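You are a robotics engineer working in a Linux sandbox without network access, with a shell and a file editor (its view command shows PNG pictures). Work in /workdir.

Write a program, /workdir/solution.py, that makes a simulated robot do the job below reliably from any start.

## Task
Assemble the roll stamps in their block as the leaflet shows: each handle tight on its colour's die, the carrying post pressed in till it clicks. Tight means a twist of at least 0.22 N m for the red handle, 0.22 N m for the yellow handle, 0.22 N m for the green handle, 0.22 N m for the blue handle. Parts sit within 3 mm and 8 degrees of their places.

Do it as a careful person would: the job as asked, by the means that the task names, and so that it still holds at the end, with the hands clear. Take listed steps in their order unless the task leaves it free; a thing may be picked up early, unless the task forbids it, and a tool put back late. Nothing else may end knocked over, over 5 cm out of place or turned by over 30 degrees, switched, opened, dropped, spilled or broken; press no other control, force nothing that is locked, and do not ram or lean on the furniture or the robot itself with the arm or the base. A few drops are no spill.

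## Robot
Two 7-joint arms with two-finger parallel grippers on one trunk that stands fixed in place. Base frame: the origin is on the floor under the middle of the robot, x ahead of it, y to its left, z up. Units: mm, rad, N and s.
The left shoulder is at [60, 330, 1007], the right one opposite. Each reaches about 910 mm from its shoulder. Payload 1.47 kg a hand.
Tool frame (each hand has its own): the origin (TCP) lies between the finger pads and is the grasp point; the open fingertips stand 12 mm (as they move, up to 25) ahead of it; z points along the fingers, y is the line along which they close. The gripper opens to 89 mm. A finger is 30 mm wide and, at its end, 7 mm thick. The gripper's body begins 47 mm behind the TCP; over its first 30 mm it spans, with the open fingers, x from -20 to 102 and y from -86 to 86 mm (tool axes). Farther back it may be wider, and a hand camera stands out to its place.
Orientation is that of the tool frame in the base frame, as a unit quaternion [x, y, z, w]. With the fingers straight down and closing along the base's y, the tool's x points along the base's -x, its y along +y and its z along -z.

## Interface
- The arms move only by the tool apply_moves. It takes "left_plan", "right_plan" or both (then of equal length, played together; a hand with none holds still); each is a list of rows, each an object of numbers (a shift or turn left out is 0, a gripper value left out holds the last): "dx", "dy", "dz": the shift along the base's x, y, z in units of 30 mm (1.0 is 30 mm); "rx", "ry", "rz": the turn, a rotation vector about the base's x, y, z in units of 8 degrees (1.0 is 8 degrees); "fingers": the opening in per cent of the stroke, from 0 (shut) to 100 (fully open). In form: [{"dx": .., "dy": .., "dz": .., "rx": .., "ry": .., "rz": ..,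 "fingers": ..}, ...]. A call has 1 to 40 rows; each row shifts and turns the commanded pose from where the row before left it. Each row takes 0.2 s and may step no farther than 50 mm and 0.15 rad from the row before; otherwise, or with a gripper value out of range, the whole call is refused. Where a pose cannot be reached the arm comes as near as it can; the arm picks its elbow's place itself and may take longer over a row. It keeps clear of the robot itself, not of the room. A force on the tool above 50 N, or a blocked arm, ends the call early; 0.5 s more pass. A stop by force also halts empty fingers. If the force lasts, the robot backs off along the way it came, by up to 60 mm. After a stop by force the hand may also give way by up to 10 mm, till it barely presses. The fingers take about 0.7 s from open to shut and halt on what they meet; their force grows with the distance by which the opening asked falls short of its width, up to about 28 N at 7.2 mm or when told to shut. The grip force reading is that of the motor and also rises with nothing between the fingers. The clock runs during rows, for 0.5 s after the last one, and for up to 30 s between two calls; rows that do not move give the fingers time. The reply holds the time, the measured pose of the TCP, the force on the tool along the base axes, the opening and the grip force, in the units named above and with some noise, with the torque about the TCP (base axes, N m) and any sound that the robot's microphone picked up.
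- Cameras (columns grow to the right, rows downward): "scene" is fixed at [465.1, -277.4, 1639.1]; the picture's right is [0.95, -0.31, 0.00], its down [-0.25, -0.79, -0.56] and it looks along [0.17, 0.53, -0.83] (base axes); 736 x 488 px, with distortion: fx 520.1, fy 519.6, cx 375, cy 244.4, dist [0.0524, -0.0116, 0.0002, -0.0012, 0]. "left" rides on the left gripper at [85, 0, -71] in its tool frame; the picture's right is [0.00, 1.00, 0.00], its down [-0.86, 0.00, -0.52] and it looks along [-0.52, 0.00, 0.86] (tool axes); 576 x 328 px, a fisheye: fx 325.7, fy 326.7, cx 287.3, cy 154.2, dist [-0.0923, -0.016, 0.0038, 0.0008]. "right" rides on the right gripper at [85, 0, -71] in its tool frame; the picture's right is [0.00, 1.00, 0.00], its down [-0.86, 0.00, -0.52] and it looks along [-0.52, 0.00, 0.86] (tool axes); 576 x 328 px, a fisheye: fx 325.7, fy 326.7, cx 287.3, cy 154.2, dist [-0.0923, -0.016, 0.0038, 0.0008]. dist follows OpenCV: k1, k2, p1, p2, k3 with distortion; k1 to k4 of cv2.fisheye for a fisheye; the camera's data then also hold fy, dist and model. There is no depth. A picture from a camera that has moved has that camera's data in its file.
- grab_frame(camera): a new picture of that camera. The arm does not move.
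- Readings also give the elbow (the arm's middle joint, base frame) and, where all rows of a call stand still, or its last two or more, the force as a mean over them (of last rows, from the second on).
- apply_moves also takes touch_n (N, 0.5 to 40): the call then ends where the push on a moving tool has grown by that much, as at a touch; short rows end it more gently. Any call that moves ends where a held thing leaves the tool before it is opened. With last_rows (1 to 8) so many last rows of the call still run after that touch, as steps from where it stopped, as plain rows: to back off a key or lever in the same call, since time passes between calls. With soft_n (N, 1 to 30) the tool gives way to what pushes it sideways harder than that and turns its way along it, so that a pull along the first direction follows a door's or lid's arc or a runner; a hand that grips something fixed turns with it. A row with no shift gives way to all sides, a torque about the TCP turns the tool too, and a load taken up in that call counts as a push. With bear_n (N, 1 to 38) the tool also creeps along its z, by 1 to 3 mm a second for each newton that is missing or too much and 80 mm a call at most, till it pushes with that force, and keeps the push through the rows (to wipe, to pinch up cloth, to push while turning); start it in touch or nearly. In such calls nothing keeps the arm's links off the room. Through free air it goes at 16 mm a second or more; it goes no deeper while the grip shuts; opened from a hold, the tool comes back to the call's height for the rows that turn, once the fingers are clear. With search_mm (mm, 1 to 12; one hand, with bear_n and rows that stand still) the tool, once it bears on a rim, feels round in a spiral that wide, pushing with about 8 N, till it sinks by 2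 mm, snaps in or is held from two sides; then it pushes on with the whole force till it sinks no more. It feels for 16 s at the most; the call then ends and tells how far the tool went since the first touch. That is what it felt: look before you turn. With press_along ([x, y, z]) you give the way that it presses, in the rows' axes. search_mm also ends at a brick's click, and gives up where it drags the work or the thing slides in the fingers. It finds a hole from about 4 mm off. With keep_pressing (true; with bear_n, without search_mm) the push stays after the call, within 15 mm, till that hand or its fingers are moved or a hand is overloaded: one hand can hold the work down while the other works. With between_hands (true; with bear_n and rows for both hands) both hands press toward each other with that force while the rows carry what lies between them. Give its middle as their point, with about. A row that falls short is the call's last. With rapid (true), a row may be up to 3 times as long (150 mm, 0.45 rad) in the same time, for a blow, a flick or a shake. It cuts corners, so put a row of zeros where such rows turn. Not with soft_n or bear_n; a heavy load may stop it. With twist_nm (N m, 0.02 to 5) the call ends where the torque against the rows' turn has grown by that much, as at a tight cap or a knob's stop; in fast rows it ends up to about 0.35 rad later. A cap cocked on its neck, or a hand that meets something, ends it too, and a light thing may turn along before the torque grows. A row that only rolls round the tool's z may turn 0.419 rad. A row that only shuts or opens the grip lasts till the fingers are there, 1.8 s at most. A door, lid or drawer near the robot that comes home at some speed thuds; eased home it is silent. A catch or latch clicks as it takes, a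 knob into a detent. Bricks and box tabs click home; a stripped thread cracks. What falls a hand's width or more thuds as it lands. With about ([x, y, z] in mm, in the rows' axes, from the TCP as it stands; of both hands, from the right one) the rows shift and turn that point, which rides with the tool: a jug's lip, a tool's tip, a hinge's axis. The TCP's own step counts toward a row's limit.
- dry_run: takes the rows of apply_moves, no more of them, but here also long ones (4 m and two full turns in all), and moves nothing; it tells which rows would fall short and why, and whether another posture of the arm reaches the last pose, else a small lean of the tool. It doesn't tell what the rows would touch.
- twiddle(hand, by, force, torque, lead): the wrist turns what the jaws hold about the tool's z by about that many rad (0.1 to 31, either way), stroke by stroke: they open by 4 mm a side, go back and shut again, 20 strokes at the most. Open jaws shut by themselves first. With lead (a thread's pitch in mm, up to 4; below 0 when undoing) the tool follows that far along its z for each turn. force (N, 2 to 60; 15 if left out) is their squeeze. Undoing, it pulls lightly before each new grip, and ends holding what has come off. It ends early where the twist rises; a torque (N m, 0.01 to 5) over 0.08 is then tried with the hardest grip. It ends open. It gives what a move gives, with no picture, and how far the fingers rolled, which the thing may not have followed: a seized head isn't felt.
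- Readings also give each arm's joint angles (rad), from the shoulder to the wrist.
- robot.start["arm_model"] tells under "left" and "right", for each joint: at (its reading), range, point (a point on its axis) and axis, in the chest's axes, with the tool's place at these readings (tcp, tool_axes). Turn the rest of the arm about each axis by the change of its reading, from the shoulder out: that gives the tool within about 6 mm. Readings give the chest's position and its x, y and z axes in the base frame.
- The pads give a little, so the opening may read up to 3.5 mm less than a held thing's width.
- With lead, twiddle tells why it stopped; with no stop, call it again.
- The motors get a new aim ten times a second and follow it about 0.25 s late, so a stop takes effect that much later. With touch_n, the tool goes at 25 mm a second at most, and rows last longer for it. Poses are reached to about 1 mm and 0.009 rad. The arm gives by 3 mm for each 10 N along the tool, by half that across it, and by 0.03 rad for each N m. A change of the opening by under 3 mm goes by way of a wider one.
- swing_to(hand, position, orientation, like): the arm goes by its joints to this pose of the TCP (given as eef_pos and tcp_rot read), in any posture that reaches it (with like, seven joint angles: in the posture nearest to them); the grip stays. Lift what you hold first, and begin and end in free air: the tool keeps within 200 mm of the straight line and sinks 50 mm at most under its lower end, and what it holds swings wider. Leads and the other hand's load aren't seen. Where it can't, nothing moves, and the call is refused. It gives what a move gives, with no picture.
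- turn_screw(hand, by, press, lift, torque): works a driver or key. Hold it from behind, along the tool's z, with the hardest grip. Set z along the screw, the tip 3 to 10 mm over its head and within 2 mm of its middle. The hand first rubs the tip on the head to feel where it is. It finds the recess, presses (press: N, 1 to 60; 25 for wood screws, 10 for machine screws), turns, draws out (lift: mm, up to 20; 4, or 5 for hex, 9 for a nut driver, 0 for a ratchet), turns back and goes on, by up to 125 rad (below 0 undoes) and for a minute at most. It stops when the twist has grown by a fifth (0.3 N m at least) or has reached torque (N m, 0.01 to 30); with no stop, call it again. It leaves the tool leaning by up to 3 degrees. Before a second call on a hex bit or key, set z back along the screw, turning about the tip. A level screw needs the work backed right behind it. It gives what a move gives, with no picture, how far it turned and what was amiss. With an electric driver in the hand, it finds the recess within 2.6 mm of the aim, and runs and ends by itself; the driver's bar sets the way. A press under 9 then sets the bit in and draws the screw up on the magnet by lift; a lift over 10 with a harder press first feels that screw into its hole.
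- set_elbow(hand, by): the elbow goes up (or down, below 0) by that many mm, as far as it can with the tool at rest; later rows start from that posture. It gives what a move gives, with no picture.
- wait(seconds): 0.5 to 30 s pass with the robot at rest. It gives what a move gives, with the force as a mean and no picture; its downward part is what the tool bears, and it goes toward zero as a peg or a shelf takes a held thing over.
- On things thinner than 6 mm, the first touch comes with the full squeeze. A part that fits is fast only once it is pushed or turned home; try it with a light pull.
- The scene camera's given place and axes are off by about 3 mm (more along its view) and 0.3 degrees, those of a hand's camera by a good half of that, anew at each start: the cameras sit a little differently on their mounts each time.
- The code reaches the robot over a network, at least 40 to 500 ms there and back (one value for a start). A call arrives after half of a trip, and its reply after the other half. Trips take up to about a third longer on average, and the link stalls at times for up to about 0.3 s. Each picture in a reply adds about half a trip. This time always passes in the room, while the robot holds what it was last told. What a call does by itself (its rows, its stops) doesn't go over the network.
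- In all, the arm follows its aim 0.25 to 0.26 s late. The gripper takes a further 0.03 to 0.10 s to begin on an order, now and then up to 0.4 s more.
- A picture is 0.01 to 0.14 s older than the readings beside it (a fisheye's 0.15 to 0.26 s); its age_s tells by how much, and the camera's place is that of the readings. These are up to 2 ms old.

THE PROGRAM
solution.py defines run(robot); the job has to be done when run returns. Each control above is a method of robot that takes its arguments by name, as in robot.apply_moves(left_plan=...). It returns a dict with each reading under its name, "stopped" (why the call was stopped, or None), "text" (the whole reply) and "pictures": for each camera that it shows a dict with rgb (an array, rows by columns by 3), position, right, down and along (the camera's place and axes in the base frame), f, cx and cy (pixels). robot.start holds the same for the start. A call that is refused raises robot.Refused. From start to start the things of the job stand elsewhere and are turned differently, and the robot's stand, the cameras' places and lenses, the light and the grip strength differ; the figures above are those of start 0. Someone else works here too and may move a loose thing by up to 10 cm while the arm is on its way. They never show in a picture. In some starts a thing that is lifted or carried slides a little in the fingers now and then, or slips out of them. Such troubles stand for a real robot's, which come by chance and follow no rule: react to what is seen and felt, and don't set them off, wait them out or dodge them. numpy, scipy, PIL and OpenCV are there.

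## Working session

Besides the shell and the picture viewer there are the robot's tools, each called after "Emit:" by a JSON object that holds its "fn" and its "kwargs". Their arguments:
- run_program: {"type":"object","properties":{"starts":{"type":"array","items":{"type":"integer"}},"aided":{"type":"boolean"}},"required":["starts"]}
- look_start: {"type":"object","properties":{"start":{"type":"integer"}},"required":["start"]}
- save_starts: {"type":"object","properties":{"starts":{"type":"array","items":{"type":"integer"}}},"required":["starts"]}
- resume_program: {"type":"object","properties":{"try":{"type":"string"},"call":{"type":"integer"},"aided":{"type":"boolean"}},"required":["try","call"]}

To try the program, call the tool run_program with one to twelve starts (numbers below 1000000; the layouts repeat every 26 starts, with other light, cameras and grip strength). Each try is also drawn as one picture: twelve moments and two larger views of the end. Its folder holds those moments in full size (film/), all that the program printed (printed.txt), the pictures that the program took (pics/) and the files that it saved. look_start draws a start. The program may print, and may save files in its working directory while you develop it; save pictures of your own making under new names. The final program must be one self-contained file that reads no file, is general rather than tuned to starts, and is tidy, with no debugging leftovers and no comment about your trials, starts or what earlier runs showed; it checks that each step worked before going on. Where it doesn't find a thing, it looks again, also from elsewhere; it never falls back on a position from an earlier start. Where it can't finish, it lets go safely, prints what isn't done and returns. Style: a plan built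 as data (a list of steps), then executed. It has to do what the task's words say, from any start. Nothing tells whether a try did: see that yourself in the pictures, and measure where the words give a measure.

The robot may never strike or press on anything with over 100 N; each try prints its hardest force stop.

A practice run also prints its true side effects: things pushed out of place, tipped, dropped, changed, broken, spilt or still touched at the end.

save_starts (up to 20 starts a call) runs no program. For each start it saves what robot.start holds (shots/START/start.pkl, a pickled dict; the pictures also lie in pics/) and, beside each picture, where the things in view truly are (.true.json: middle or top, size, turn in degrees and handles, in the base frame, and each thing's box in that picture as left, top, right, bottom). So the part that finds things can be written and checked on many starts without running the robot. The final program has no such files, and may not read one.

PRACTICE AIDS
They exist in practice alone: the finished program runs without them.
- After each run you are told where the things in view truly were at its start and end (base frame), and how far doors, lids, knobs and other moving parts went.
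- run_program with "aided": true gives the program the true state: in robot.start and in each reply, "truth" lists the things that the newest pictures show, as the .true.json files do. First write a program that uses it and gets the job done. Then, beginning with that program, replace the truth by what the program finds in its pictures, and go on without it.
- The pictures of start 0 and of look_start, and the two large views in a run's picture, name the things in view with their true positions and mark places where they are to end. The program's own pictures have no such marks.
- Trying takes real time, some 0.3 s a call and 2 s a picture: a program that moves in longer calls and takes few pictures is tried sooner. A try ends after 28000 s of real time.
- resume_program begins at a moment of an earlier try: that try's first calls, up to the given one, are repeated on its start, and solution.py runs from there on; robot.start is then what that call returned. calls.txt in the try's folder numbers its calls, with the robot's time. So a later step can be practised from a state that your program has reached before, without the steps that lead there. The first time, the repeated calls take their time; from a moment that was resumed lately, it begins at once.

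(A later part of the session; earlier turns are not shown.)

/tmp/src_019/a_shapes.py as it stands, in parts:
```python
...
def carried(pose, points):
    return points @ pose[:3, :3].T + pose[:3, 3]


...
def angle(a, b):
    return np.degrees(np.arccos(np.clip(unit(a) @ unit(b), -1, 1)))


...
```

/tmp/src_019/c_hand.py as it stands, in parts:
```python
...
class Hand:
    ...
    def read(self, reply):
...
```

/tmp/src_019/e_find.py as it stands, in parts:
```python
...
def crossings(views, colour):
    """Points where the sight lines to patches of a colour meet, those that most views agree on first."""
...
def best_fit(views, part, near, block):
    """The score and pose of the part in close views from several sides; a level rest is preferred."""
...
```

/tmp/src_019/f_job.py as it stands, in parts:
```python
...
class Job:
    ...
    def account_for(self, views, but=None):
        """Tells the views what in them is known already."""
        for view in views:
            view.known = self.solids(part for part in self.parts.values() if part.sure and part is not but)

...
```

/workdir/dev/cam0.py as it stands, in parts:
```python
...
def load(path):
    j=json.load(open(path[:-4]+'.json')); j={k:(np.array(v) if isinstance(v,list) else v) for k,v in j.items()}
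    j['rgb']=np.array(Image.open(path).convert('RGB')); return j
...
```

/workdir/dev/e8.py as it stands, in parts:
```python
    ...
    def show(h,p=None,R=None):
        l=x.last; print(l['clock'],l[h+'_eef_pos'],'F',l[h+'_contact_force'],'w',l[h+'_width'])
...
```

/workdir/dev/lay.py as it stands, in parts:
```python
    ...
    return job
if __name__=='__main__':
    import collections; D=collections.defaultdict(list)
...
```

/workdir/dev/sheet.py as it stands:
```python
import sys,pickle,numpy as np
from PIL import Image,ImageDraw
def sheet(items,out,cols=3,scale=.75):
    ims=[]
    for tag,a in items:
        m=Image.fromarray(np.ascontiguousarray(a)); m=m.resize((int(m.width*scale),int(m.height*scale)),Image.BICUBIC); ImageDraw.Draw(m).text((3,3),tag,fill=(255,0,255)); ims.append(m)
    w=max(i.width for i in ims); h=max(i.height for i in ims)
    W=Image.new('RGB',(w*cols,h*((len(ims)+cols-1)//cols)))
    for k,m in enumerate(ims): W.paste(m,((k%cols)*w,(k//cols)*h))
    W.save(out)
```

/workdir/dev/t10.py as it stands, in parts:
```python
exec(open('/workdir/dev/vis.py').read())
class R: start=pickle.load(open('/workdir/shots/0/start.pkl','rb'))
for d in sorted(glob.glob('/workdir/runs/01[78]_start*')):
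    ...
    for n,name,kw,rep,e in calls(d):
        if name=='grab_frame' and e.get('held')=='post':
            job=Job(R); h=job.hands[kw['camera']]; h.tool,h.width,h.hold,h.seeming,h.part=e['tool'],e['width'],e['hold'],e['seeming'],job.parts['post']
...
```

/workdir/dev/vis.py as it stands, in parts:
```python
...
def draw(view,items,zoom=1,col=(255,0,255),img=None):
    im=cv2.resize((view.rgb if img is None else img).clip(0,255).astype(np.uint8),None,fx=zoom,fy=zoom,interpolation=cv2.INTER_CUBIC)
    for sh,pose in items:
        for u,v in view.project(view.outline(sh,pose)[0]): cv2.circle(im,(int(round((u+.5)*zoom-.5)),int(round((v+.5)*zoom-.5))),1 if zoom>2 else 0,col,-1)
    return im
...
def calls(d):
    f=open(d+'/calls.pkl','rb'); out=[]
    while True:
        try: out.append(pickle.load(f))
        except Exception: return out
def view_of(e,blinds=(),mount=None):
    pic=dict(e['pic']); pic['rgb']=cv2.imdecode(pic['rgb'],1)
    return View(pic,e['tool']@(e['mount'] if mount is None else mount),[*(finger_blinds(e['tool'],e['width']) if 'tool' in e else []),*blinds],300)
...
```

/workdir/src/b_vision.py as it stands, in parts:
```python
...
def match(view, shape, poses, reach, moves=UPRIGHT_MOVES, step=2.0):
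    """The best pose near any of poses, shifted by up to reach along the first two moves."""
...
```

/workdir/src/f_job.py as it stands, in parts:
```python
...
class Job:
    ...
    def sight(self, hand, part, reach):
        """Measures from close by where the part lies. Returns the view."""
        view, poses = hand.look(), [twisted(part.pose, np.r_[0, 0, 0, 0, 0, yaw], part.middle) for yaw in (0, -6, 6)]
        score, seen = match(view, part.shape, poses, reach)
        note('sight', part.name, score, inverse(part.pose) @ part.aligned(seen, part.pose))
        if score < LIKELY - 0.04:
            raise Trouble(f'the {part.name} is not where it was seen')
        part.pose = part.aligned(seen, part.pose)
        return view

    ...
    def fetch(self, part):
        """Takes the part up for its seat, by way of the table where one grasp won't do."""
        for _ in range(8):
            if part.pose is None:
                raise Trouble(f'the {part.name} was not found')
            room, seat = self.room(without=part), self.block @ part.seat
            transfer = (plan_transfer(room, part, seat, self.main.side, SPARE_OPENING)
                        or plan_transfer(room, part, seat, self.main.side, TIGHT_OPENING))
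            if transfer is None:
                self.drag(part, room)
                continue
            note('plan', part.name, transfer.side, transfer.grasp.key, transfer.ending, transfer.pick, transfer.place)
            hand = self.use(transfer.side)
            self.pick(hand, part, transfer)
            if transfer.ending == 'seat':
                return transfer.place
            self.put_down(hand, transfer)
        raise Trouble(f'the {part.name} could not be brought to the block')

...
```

View /workdir/pics/show.png

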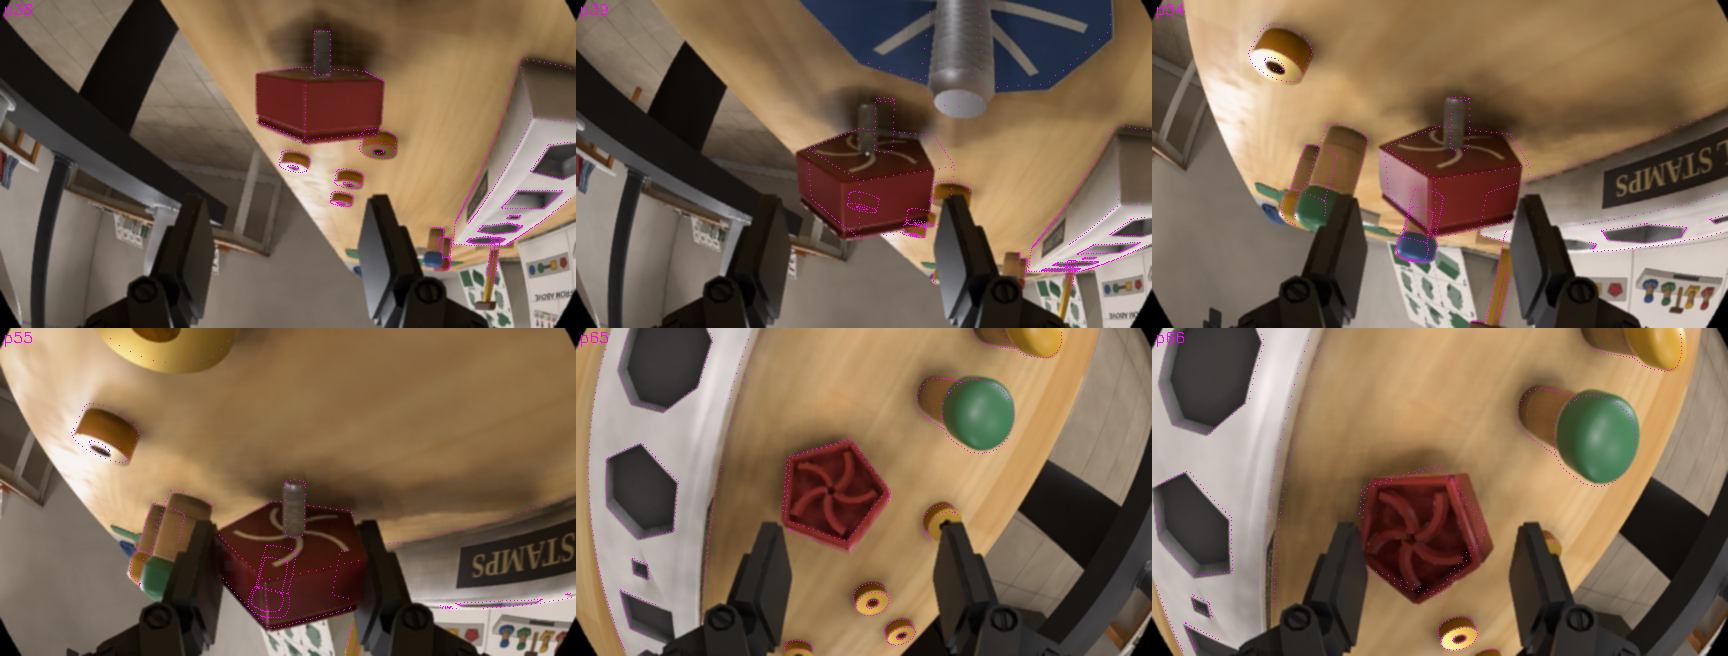

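```bash
cd /workdir && grep -E "TROUBLE|locate|drag|DROP|FAILED|assigned" runs/019_start22/log.txt | sed -n '/DROP blue handle/,$p' | cut -c1-150 | head -8; grep -E "TROUBLE|locate|drag|DROP|FAILED|assigned|plan" runs/019_start21/log.txt | sed -n '/DROP post/,$p' | cut -c1-150 | head -9; python3 - <<'EOF'
exec(open('/workdir/dev/vis.py').read())
for d,nm in (('019_start22','blue handle'),('019_start21','carrying post')):
    C=calls('/workdir/runs/'+d); t=[t for n,name,kw,rep,e in C for t in rep.get('truth',[]) if t['name']==nm][-1]; print({k:v for k,v in t.items() if k!='box'})
EOF
for s in 18 19 20 21 22 23; do echo -n "$s: "; grep -E "DROP|TROUBLE|drag |FAILED" runs/019_start$s/log.txt | grep -v "let go" | cut -d' ' -f4- | sed -E 's/ <.*//; s/^DROP /|/; s/TROUBLE the [a-z]+( die| ferrule| handle)? //; s/is not where it was seen/moved/;s/was not found/lost/' | uniq -c | sed -E 's/^ +1 //; s/^ +//' | tr '\n' ' ' | cut -c1-700; echo; done
```

```text
909 2046s p301 DROP blue handle <600.4 -107.6 900.8|148.5 -46.3 57.7>
910 2047s p301 TROUBLE let go
930 2083s p307 assigned blue handle 0.66 <637.3 -135.1 752.8|-2.3 84.0 2.6>
936 2097s p310 locate blue handle [687.57 -132.28 758.11] left 3 0.00 <750.9 47.3 799.0|0.0 0.0 -79.8>
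942 2109s p313 locate blue handle [936.10 161.22 874.55] left 3 0.37 <645.5 -165.6 752.8|-29.6 80.2 32.9>
948 2126s p316 locate blue handle [601.60 -107.20 790.65] left 3 0.15 <658.1 -132.8 832.2|36.3 159.8 3.4>
966 2159s p322 assigned blue handle 0.66 <637.3 -135.1 752.8|-2.3 84.0 2.6>
974 2192s p325 locate blue handle [687.57 -132.28 758.11] left 3 0.00 <751.4 48.0 799.0|0.0 0.0 -78.0>
942 2138s p309 DROP post <787.3 -27.0 1007.6|165.9 -12.7 60.0>
943 2139s p309 TROUBLE let go
959 2163s p315 assigned post 0.65 <797.7 -31.5 746.0|-0.7 89.0 0.7>
965 2182s p318 locate post [914.71 -29.63 748.07] left 3 0.44 <795.7 -30.9 746.0|-1.0 89.0 1.0>
971 2221s p321 locate post [908.95 -15.26 773.01] left 3 0.44 <797.8 -30.9 746.0|-1.1 89.0 1.2>
977 2260s p324 locate post [652.37 87.51 743.10] left 3 0.05 <739.3 179.3 760.0|0.0 0.0 10.9>
985 2301s p327 locate post [787.40 -27.00 857.00] left 3 0.06 <740.6 180.9 760.0|0.0 0.0 11.9>
1001 2355s p333 assigned post 0.65 <797.7 -31.5 746.0|-0.7 89.0 0.7>
1009 2397s p336 locate post [914.71 -29.63 748.07] left 3 0.44 <795.9 -31.2 746.0|-1.1 89.0 1.1>
{'name': 'blue handle', 'centre': [674.0, -132.0, 771.0], 'size': [34.0, 34.0, 60.0], 'yaw': 168.0, 'tilt': 152, 'foot_top_z': [736.0, 806.0]}
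{'name': 'carrying post', 'centre': [856.0, -23.0, 758.0], 'size': [54.0, 16.0, 124.0], 'yaw': 7.0, 'tilt': 79, 'foot_top_z': [719.0, 796.0]}
18: |red die |yellow die |green die |blue die |red ferrule drag red ferrule left lost 3 TROUBLE there is no way to take the red ferrule FAILED [place_part red ferrule] there is no way to take the red ferrule |yellow ferrule |green ferrule |blue ferrule |yellow handle |green handle drag green handle right |blue handle drag blue handle left 4 drag blue handle right |post TROUBLE row 7 steps farther than a row can; nothing moved 3 TROUBLE row 5 steps farther than a row can; nothing moved FAILED [place_part post] row 5 steps farther than a row can; nothing moved 

19: |red die moved |yellow die |green die slipped out of the fingers |red ferrule drag red ferrule left |yellow ferrule |green ferrule |blue ferrule 2 moved slipped out of the fingers |red handle 2 drag red handle left drag red handle right slipped out of the fingers drag red handle right slipped out of the fingers |yellow handle |green handle |blue handle |post 

20: |red die 2 moved |yellow die does not show in the fingers 3 arm fell short FAILED [place_part yellow die] the left arm fell short 5 arm fell short FAILED [place_part green die] the left arm fell short 

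21: |red die 3 drag red die left 4 moved FAILED [place_part red die] the red die moved |yellow die |green die 4 drag green die left |blue die |yellow ferrule |green ferrule |blue ferrule met something on their way to the blue ferrule moved |yellow handle |green handle drag green handle left met something on their way to the green handle |blue handle 2 drag blue handle right drag blue handle left |post 4 lost FAILED [place_part post] the post lost 

22: |red die 3 moved |yellow die |green die |blue die |red ferrule 3 moved |yellow ferrule drag yellow ferrule right |green ferrule |blue ferrule |red handle |yellow handle |green handle |blue handle 4 lost FAILED [start_handle blue handle] the blue handle lost |post 

23: |red die |yellow die |green die 4 lost FAILED [place_part green die] the green die lost |blue die |red ferrule 2 moved drag red ferrule left |yellow ferrule |blue ferrule |red handle |yellow handle |blue handle |post 
```

```bash
cd /workdir && cat > dev/t11.py <<'EOF'
exec(open('/workdir/dev/vis.py').read())
# t11.py run last_pic 'part name' x y z : replay best_fit
class R: start=pickle.load(open('/workdir/shots/0/start.pkl','rb'))
def replay(d,k,name,place,show=False):
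    pics=[(rep,e) for n,nm,kw,rep,e in calls(d) if nm=='grab_frame'][k-3:k]; job=Job(R); e=pics[0][1]; job.block,job.leaflet=e['block'],e['leaflet']
    for n,(p,s) in e['parts'].items():
        if n!=name and p is not None: job.parts[n].pose,job.parts[n].sure,job.parts[n].seated=p,True,s
    views=[view_of(e) for r,e in pics]; job.account_for(views); part=job.parts[name]; t0=time.time()
    score,pose=best_fit(views,part,np.array(place),job.block)
    mid=carried(pose,part.shape.corners[:,2].max()/2*Z)
    T=[t for r,e in pics for t in r.get('truth',[]) if name.split()[-1] in t['name'] and ('ferrule' in name or 'post' in name or name.split()[0] in t['name'])]
    t=min(T,key=lambda t:np.linalg.norm(t['centre']-mid)) if T else None
    print(d[-11:],k,name,'score%.2f tilt%.0f'%(score,angle(pose[:3,2],Z)),t and ('true%s err%.1f'%(t.get('tilt'),np.linalg.norm(t['centre']-mid))),'%.0fs'%(time.time()-t0),flush=True)
    if show:
        print(np.round(crossings(views,part.shape.colour)[:4]))
        return np.hstack([draw(v,[(part.shape,pose)]) for v in views])
if __name__=='__main__':
    ims=[replay('runs/019_start22',310,'blue handle',[687,-132,758],True),replay('runs/019_start21',321,'post',[909,-15,773],True)]
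    cv2.imwrite('pics/show.png',np.vstack(ims)[...,::-1])
EOF
python3 dev/t11.py
```

```text
019_start22 310 blue handle score0.00 tilt0 true152 err203.2 1s
[]
019_start21 321 post score0.44 tilt89 true79 err13.1 28s
[[908. -17. 777.]
 [954. -42. 800.]
 [772. -43. 877.]
 [775. -42. 858.]]
```

View /workdir/pics/show.png

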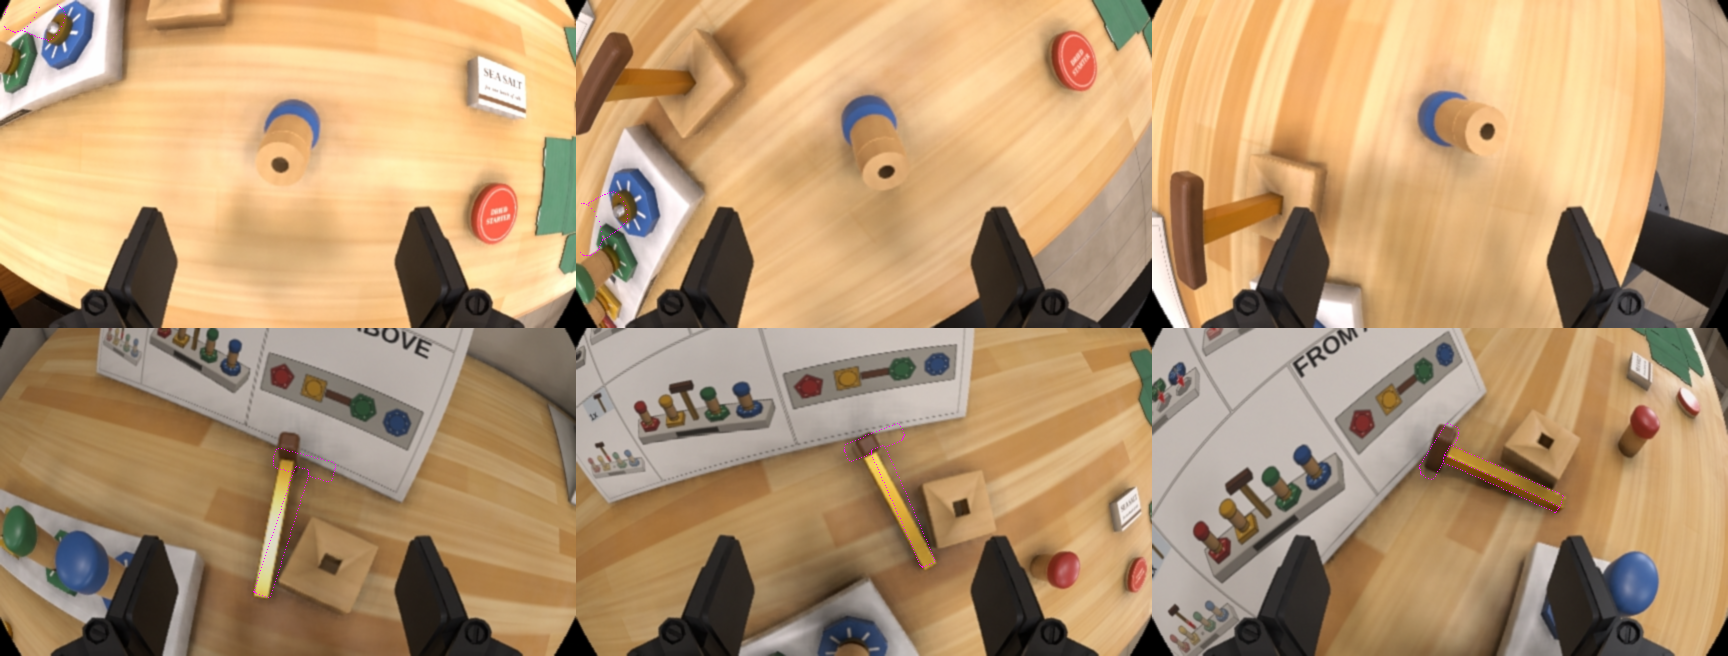

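```bash
cd /workdir && cat > dev/t12.py <<'EOF'
exec(open('/workdir/dev/vis.py').read())
import re
for d in sys.argv[1:]:
    C=calls(d); L=open(d+'/log.txt').read().split('\n')
    for l in L:
        m=re.match(r'(\d+) \S+ p(\d+) drag (.*) (left|right) <(.*?)\|(.*?)> <(.*?)\|',l)
        if not m: continue
        n0=int(m[1]); name=m[3]; side=m[4]; a,b=(np.array(m[k].split(),float) for k in (5,7)); rv=np.radians(np.array(m[6].split(),float))
        seq=[c for c in C if c[0]>n0]; low=next(c for c in seq if 'touch_n' in c[2]); bear=next(c for c in seq if 'bear_n' in c[2])
        before=[c for c in C if c[0]<=n0 and c[1]=='grab_frame'][-1]; after=[c for c in seq if c[1]=='grab_frame'][:3]
        key=lambda t: name.split()[-1] in t['name'] and ('ferrule' in name or 'post' in name or name.split()[0] in t['name'])
        tb=min([t for c in [c for c in C if c[0]<=n0 and c[1]=='grab_frame'][-3:] for t in c[3].get('truth',[]) if key(t)],key=lambda t:np.linalg.norm(t['centre']-a),default=None)
        ta=min([t for c in after for t in c[3].get('truth',[]) if key(t)],key=lambda t:np.linalg.norm(t['centre']-(a+b)/2),default=None)
        print(d[-2:],name,side[0],'lean%d'%angle(Rotation.from_rotvec(rv).as_matrix()[:,2],-Z),'plan',(b-a)[:2].round(),'touch dz%.1f%s'%(low[3][side+'_eef_pos'][2]-a[2],'' if low[3]['stopped'] else ' NO'),'end dz%.1f'%(bear[3][side+'_eef_pos'][2]-a[2]),
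              tb and 'from %s t%s'%(np.round(tb['centre']).astype(int),tb.get('tilt')),tb and ta and 'moved %s t%s'%((np.array(ta['centre'])-tb['centre'])[:2],ta.get('tilt')))
EOF
python3 dev/t12.py runs/019_start*
```

```text
18 red ferrule l lean35 plan [-103.   87.] touch dz0.1 end dz-34.7 from [726 269 777] t0 moved [-28.  26.] t90
18 green handle r lean15 plan [-69. -58.] touch dz-1.7 NO end dz-31.6 from [682  -3 756] t84 moved [-13.   1.] t84
18 blue handle l lean34 plan [-69. -58.] touch dz-1.9 NO end dz-30.2 from [779 -15 756] t84 moved [-22.  -3.] t84
18 blue handle r lean25 plan [-69. -58.] touch dz-0.6 NO end dz-34.0 from [757 -18 755] t84 moved [-4.  0.] t84
18 blue handle r lean25 plan [-69. -58.] touch dz-0.6 end dz-34.1 from [753 -18 755] t84 moved [-4. -2.] t84
18 blue handle r lean24 plan [-127.  -46.] touch dz-0.9 NO end dz-33.9 from [749 -20 755] t84 moved [-6.  5.] t84
18 blue handle r lean25 plan [-135.    0.] touch dz-0.6 NO end dz-0.7 from [743 -15 755] t84 moved [-133.    1.] t84
19 red ferrule l lean54 plan [-84.  31.] touch dz-0.2 end dz-0.2 from [691 259 745] t0 moved [-84.  31.] t0
19 red handle l lean34 plan [-8. 44.] touch dz-1.9 NO end dz-8.9 from [673 -47 755] t84 moved [2. 9.] t84
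19 red handle l lean45 plan [-42.  15.] touch dz-2.1 NO end dz-9.9 from [675 -38 756] t84 moved [-1. 13.] t84
19 red handle r lean15 plan [-45.   0.] touch dz-1.9 NO end dz-12.5 from [674 -25 756] t84 moved [-4. 12.] t84
19 red handle r lean15 plan [-45.   0.] touch dz-1.7 NO end dz-13.0 from [678 -23 756] t84 moved [-3. 11.] t84
21 red die l lean44 plan [-69.  58.] touch dz-0.5 end dz-45.5 from [912 413 756] t137 moved [ 1. -1.] t137
21 red die l lean45 plan [-69.  58.] touch dz-0.4 end dz-46.1 from [913 412 756] t137 moved [ 1. -2.] t137
21 red die l lean44 plan [-69.  58.] touch dz-1.2 NO end dz-37.5 from [914 410 756] t137 moved [-8.  6.] t137
21 green die l lean24 plan [-23. 133.] touch dz-0.1 end dz-0.3 from [807 269 765] t90 moved [-23. 133.] t90
21 green die l lean15 plan [-69.  58.] touch dz-0.2 NO end dz-18.9 from [784 402 765] t90 moved [-10.  19.] t90
21 green die l lean14 plan [-69.  58.] touch dz-0.1 end dz-3.0 from [774 421 765] t90 moved [-40.  43.] t90
21 green die l lean15 plan [-85.  31.] touch dz-0.2 end dz-20.6 from [734 464 765] t90 moved [-17.   8.] t0
21 green handle l lean14 plan [-85. -31.] touch dz-1.6 end dz-18.1 from [697   5 756] t84 moved [-27. -27.] t84
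21 blue handle r lean14 plan [-69.  58.] touch dz-1.7 NO end dz-35.0 from [ 747 -105  756] t84 moved [-20.   2.] t84
21 blue handle r lean15 plan [-69.  58.] touch dz-0.5 end dz-33.8 from [ 727 -103  755] t84 moved [-15.   0.] t84
21 blue handle l lean34 plan [-103.   87.] touch dz-0.6 end dz-0.6 from [ 712 -103  755] t84 moved [-103.   86.] t84
22 yellow ferrule r lean64 plan [-85. -31.] touch dz-0.2 end dz-0.1 from [670 153 745] t0 moved [-83. -30.] t0
23 red ferrule l lean55 plan [-68. 117.] touch dz-0.1 end dz-0.1 from [669 279 745] t0 moved [-68. 117.] t0
```

```bash
cd /workdir; ls; wc -l src/*; cat dev/build.sh
```

```text
dev
pics
runs
shots
solution.py
src
start0
  179 src/a_shapes.py
  217 src/b_vision.py
  209 src/c_hand.py
  309 src/d_plan.py
  122 src/e_find.py
  549 src/f_job.py
 1585 total
#!/bin/bash
cd /workdir; cat src/*.py > solution.py; [ "$1" = debug ] && cat dev/debug.py >> solution.py; python3 -c "import ast;ast.parse(open('solution.py').read())"; wc -l solution.py
```

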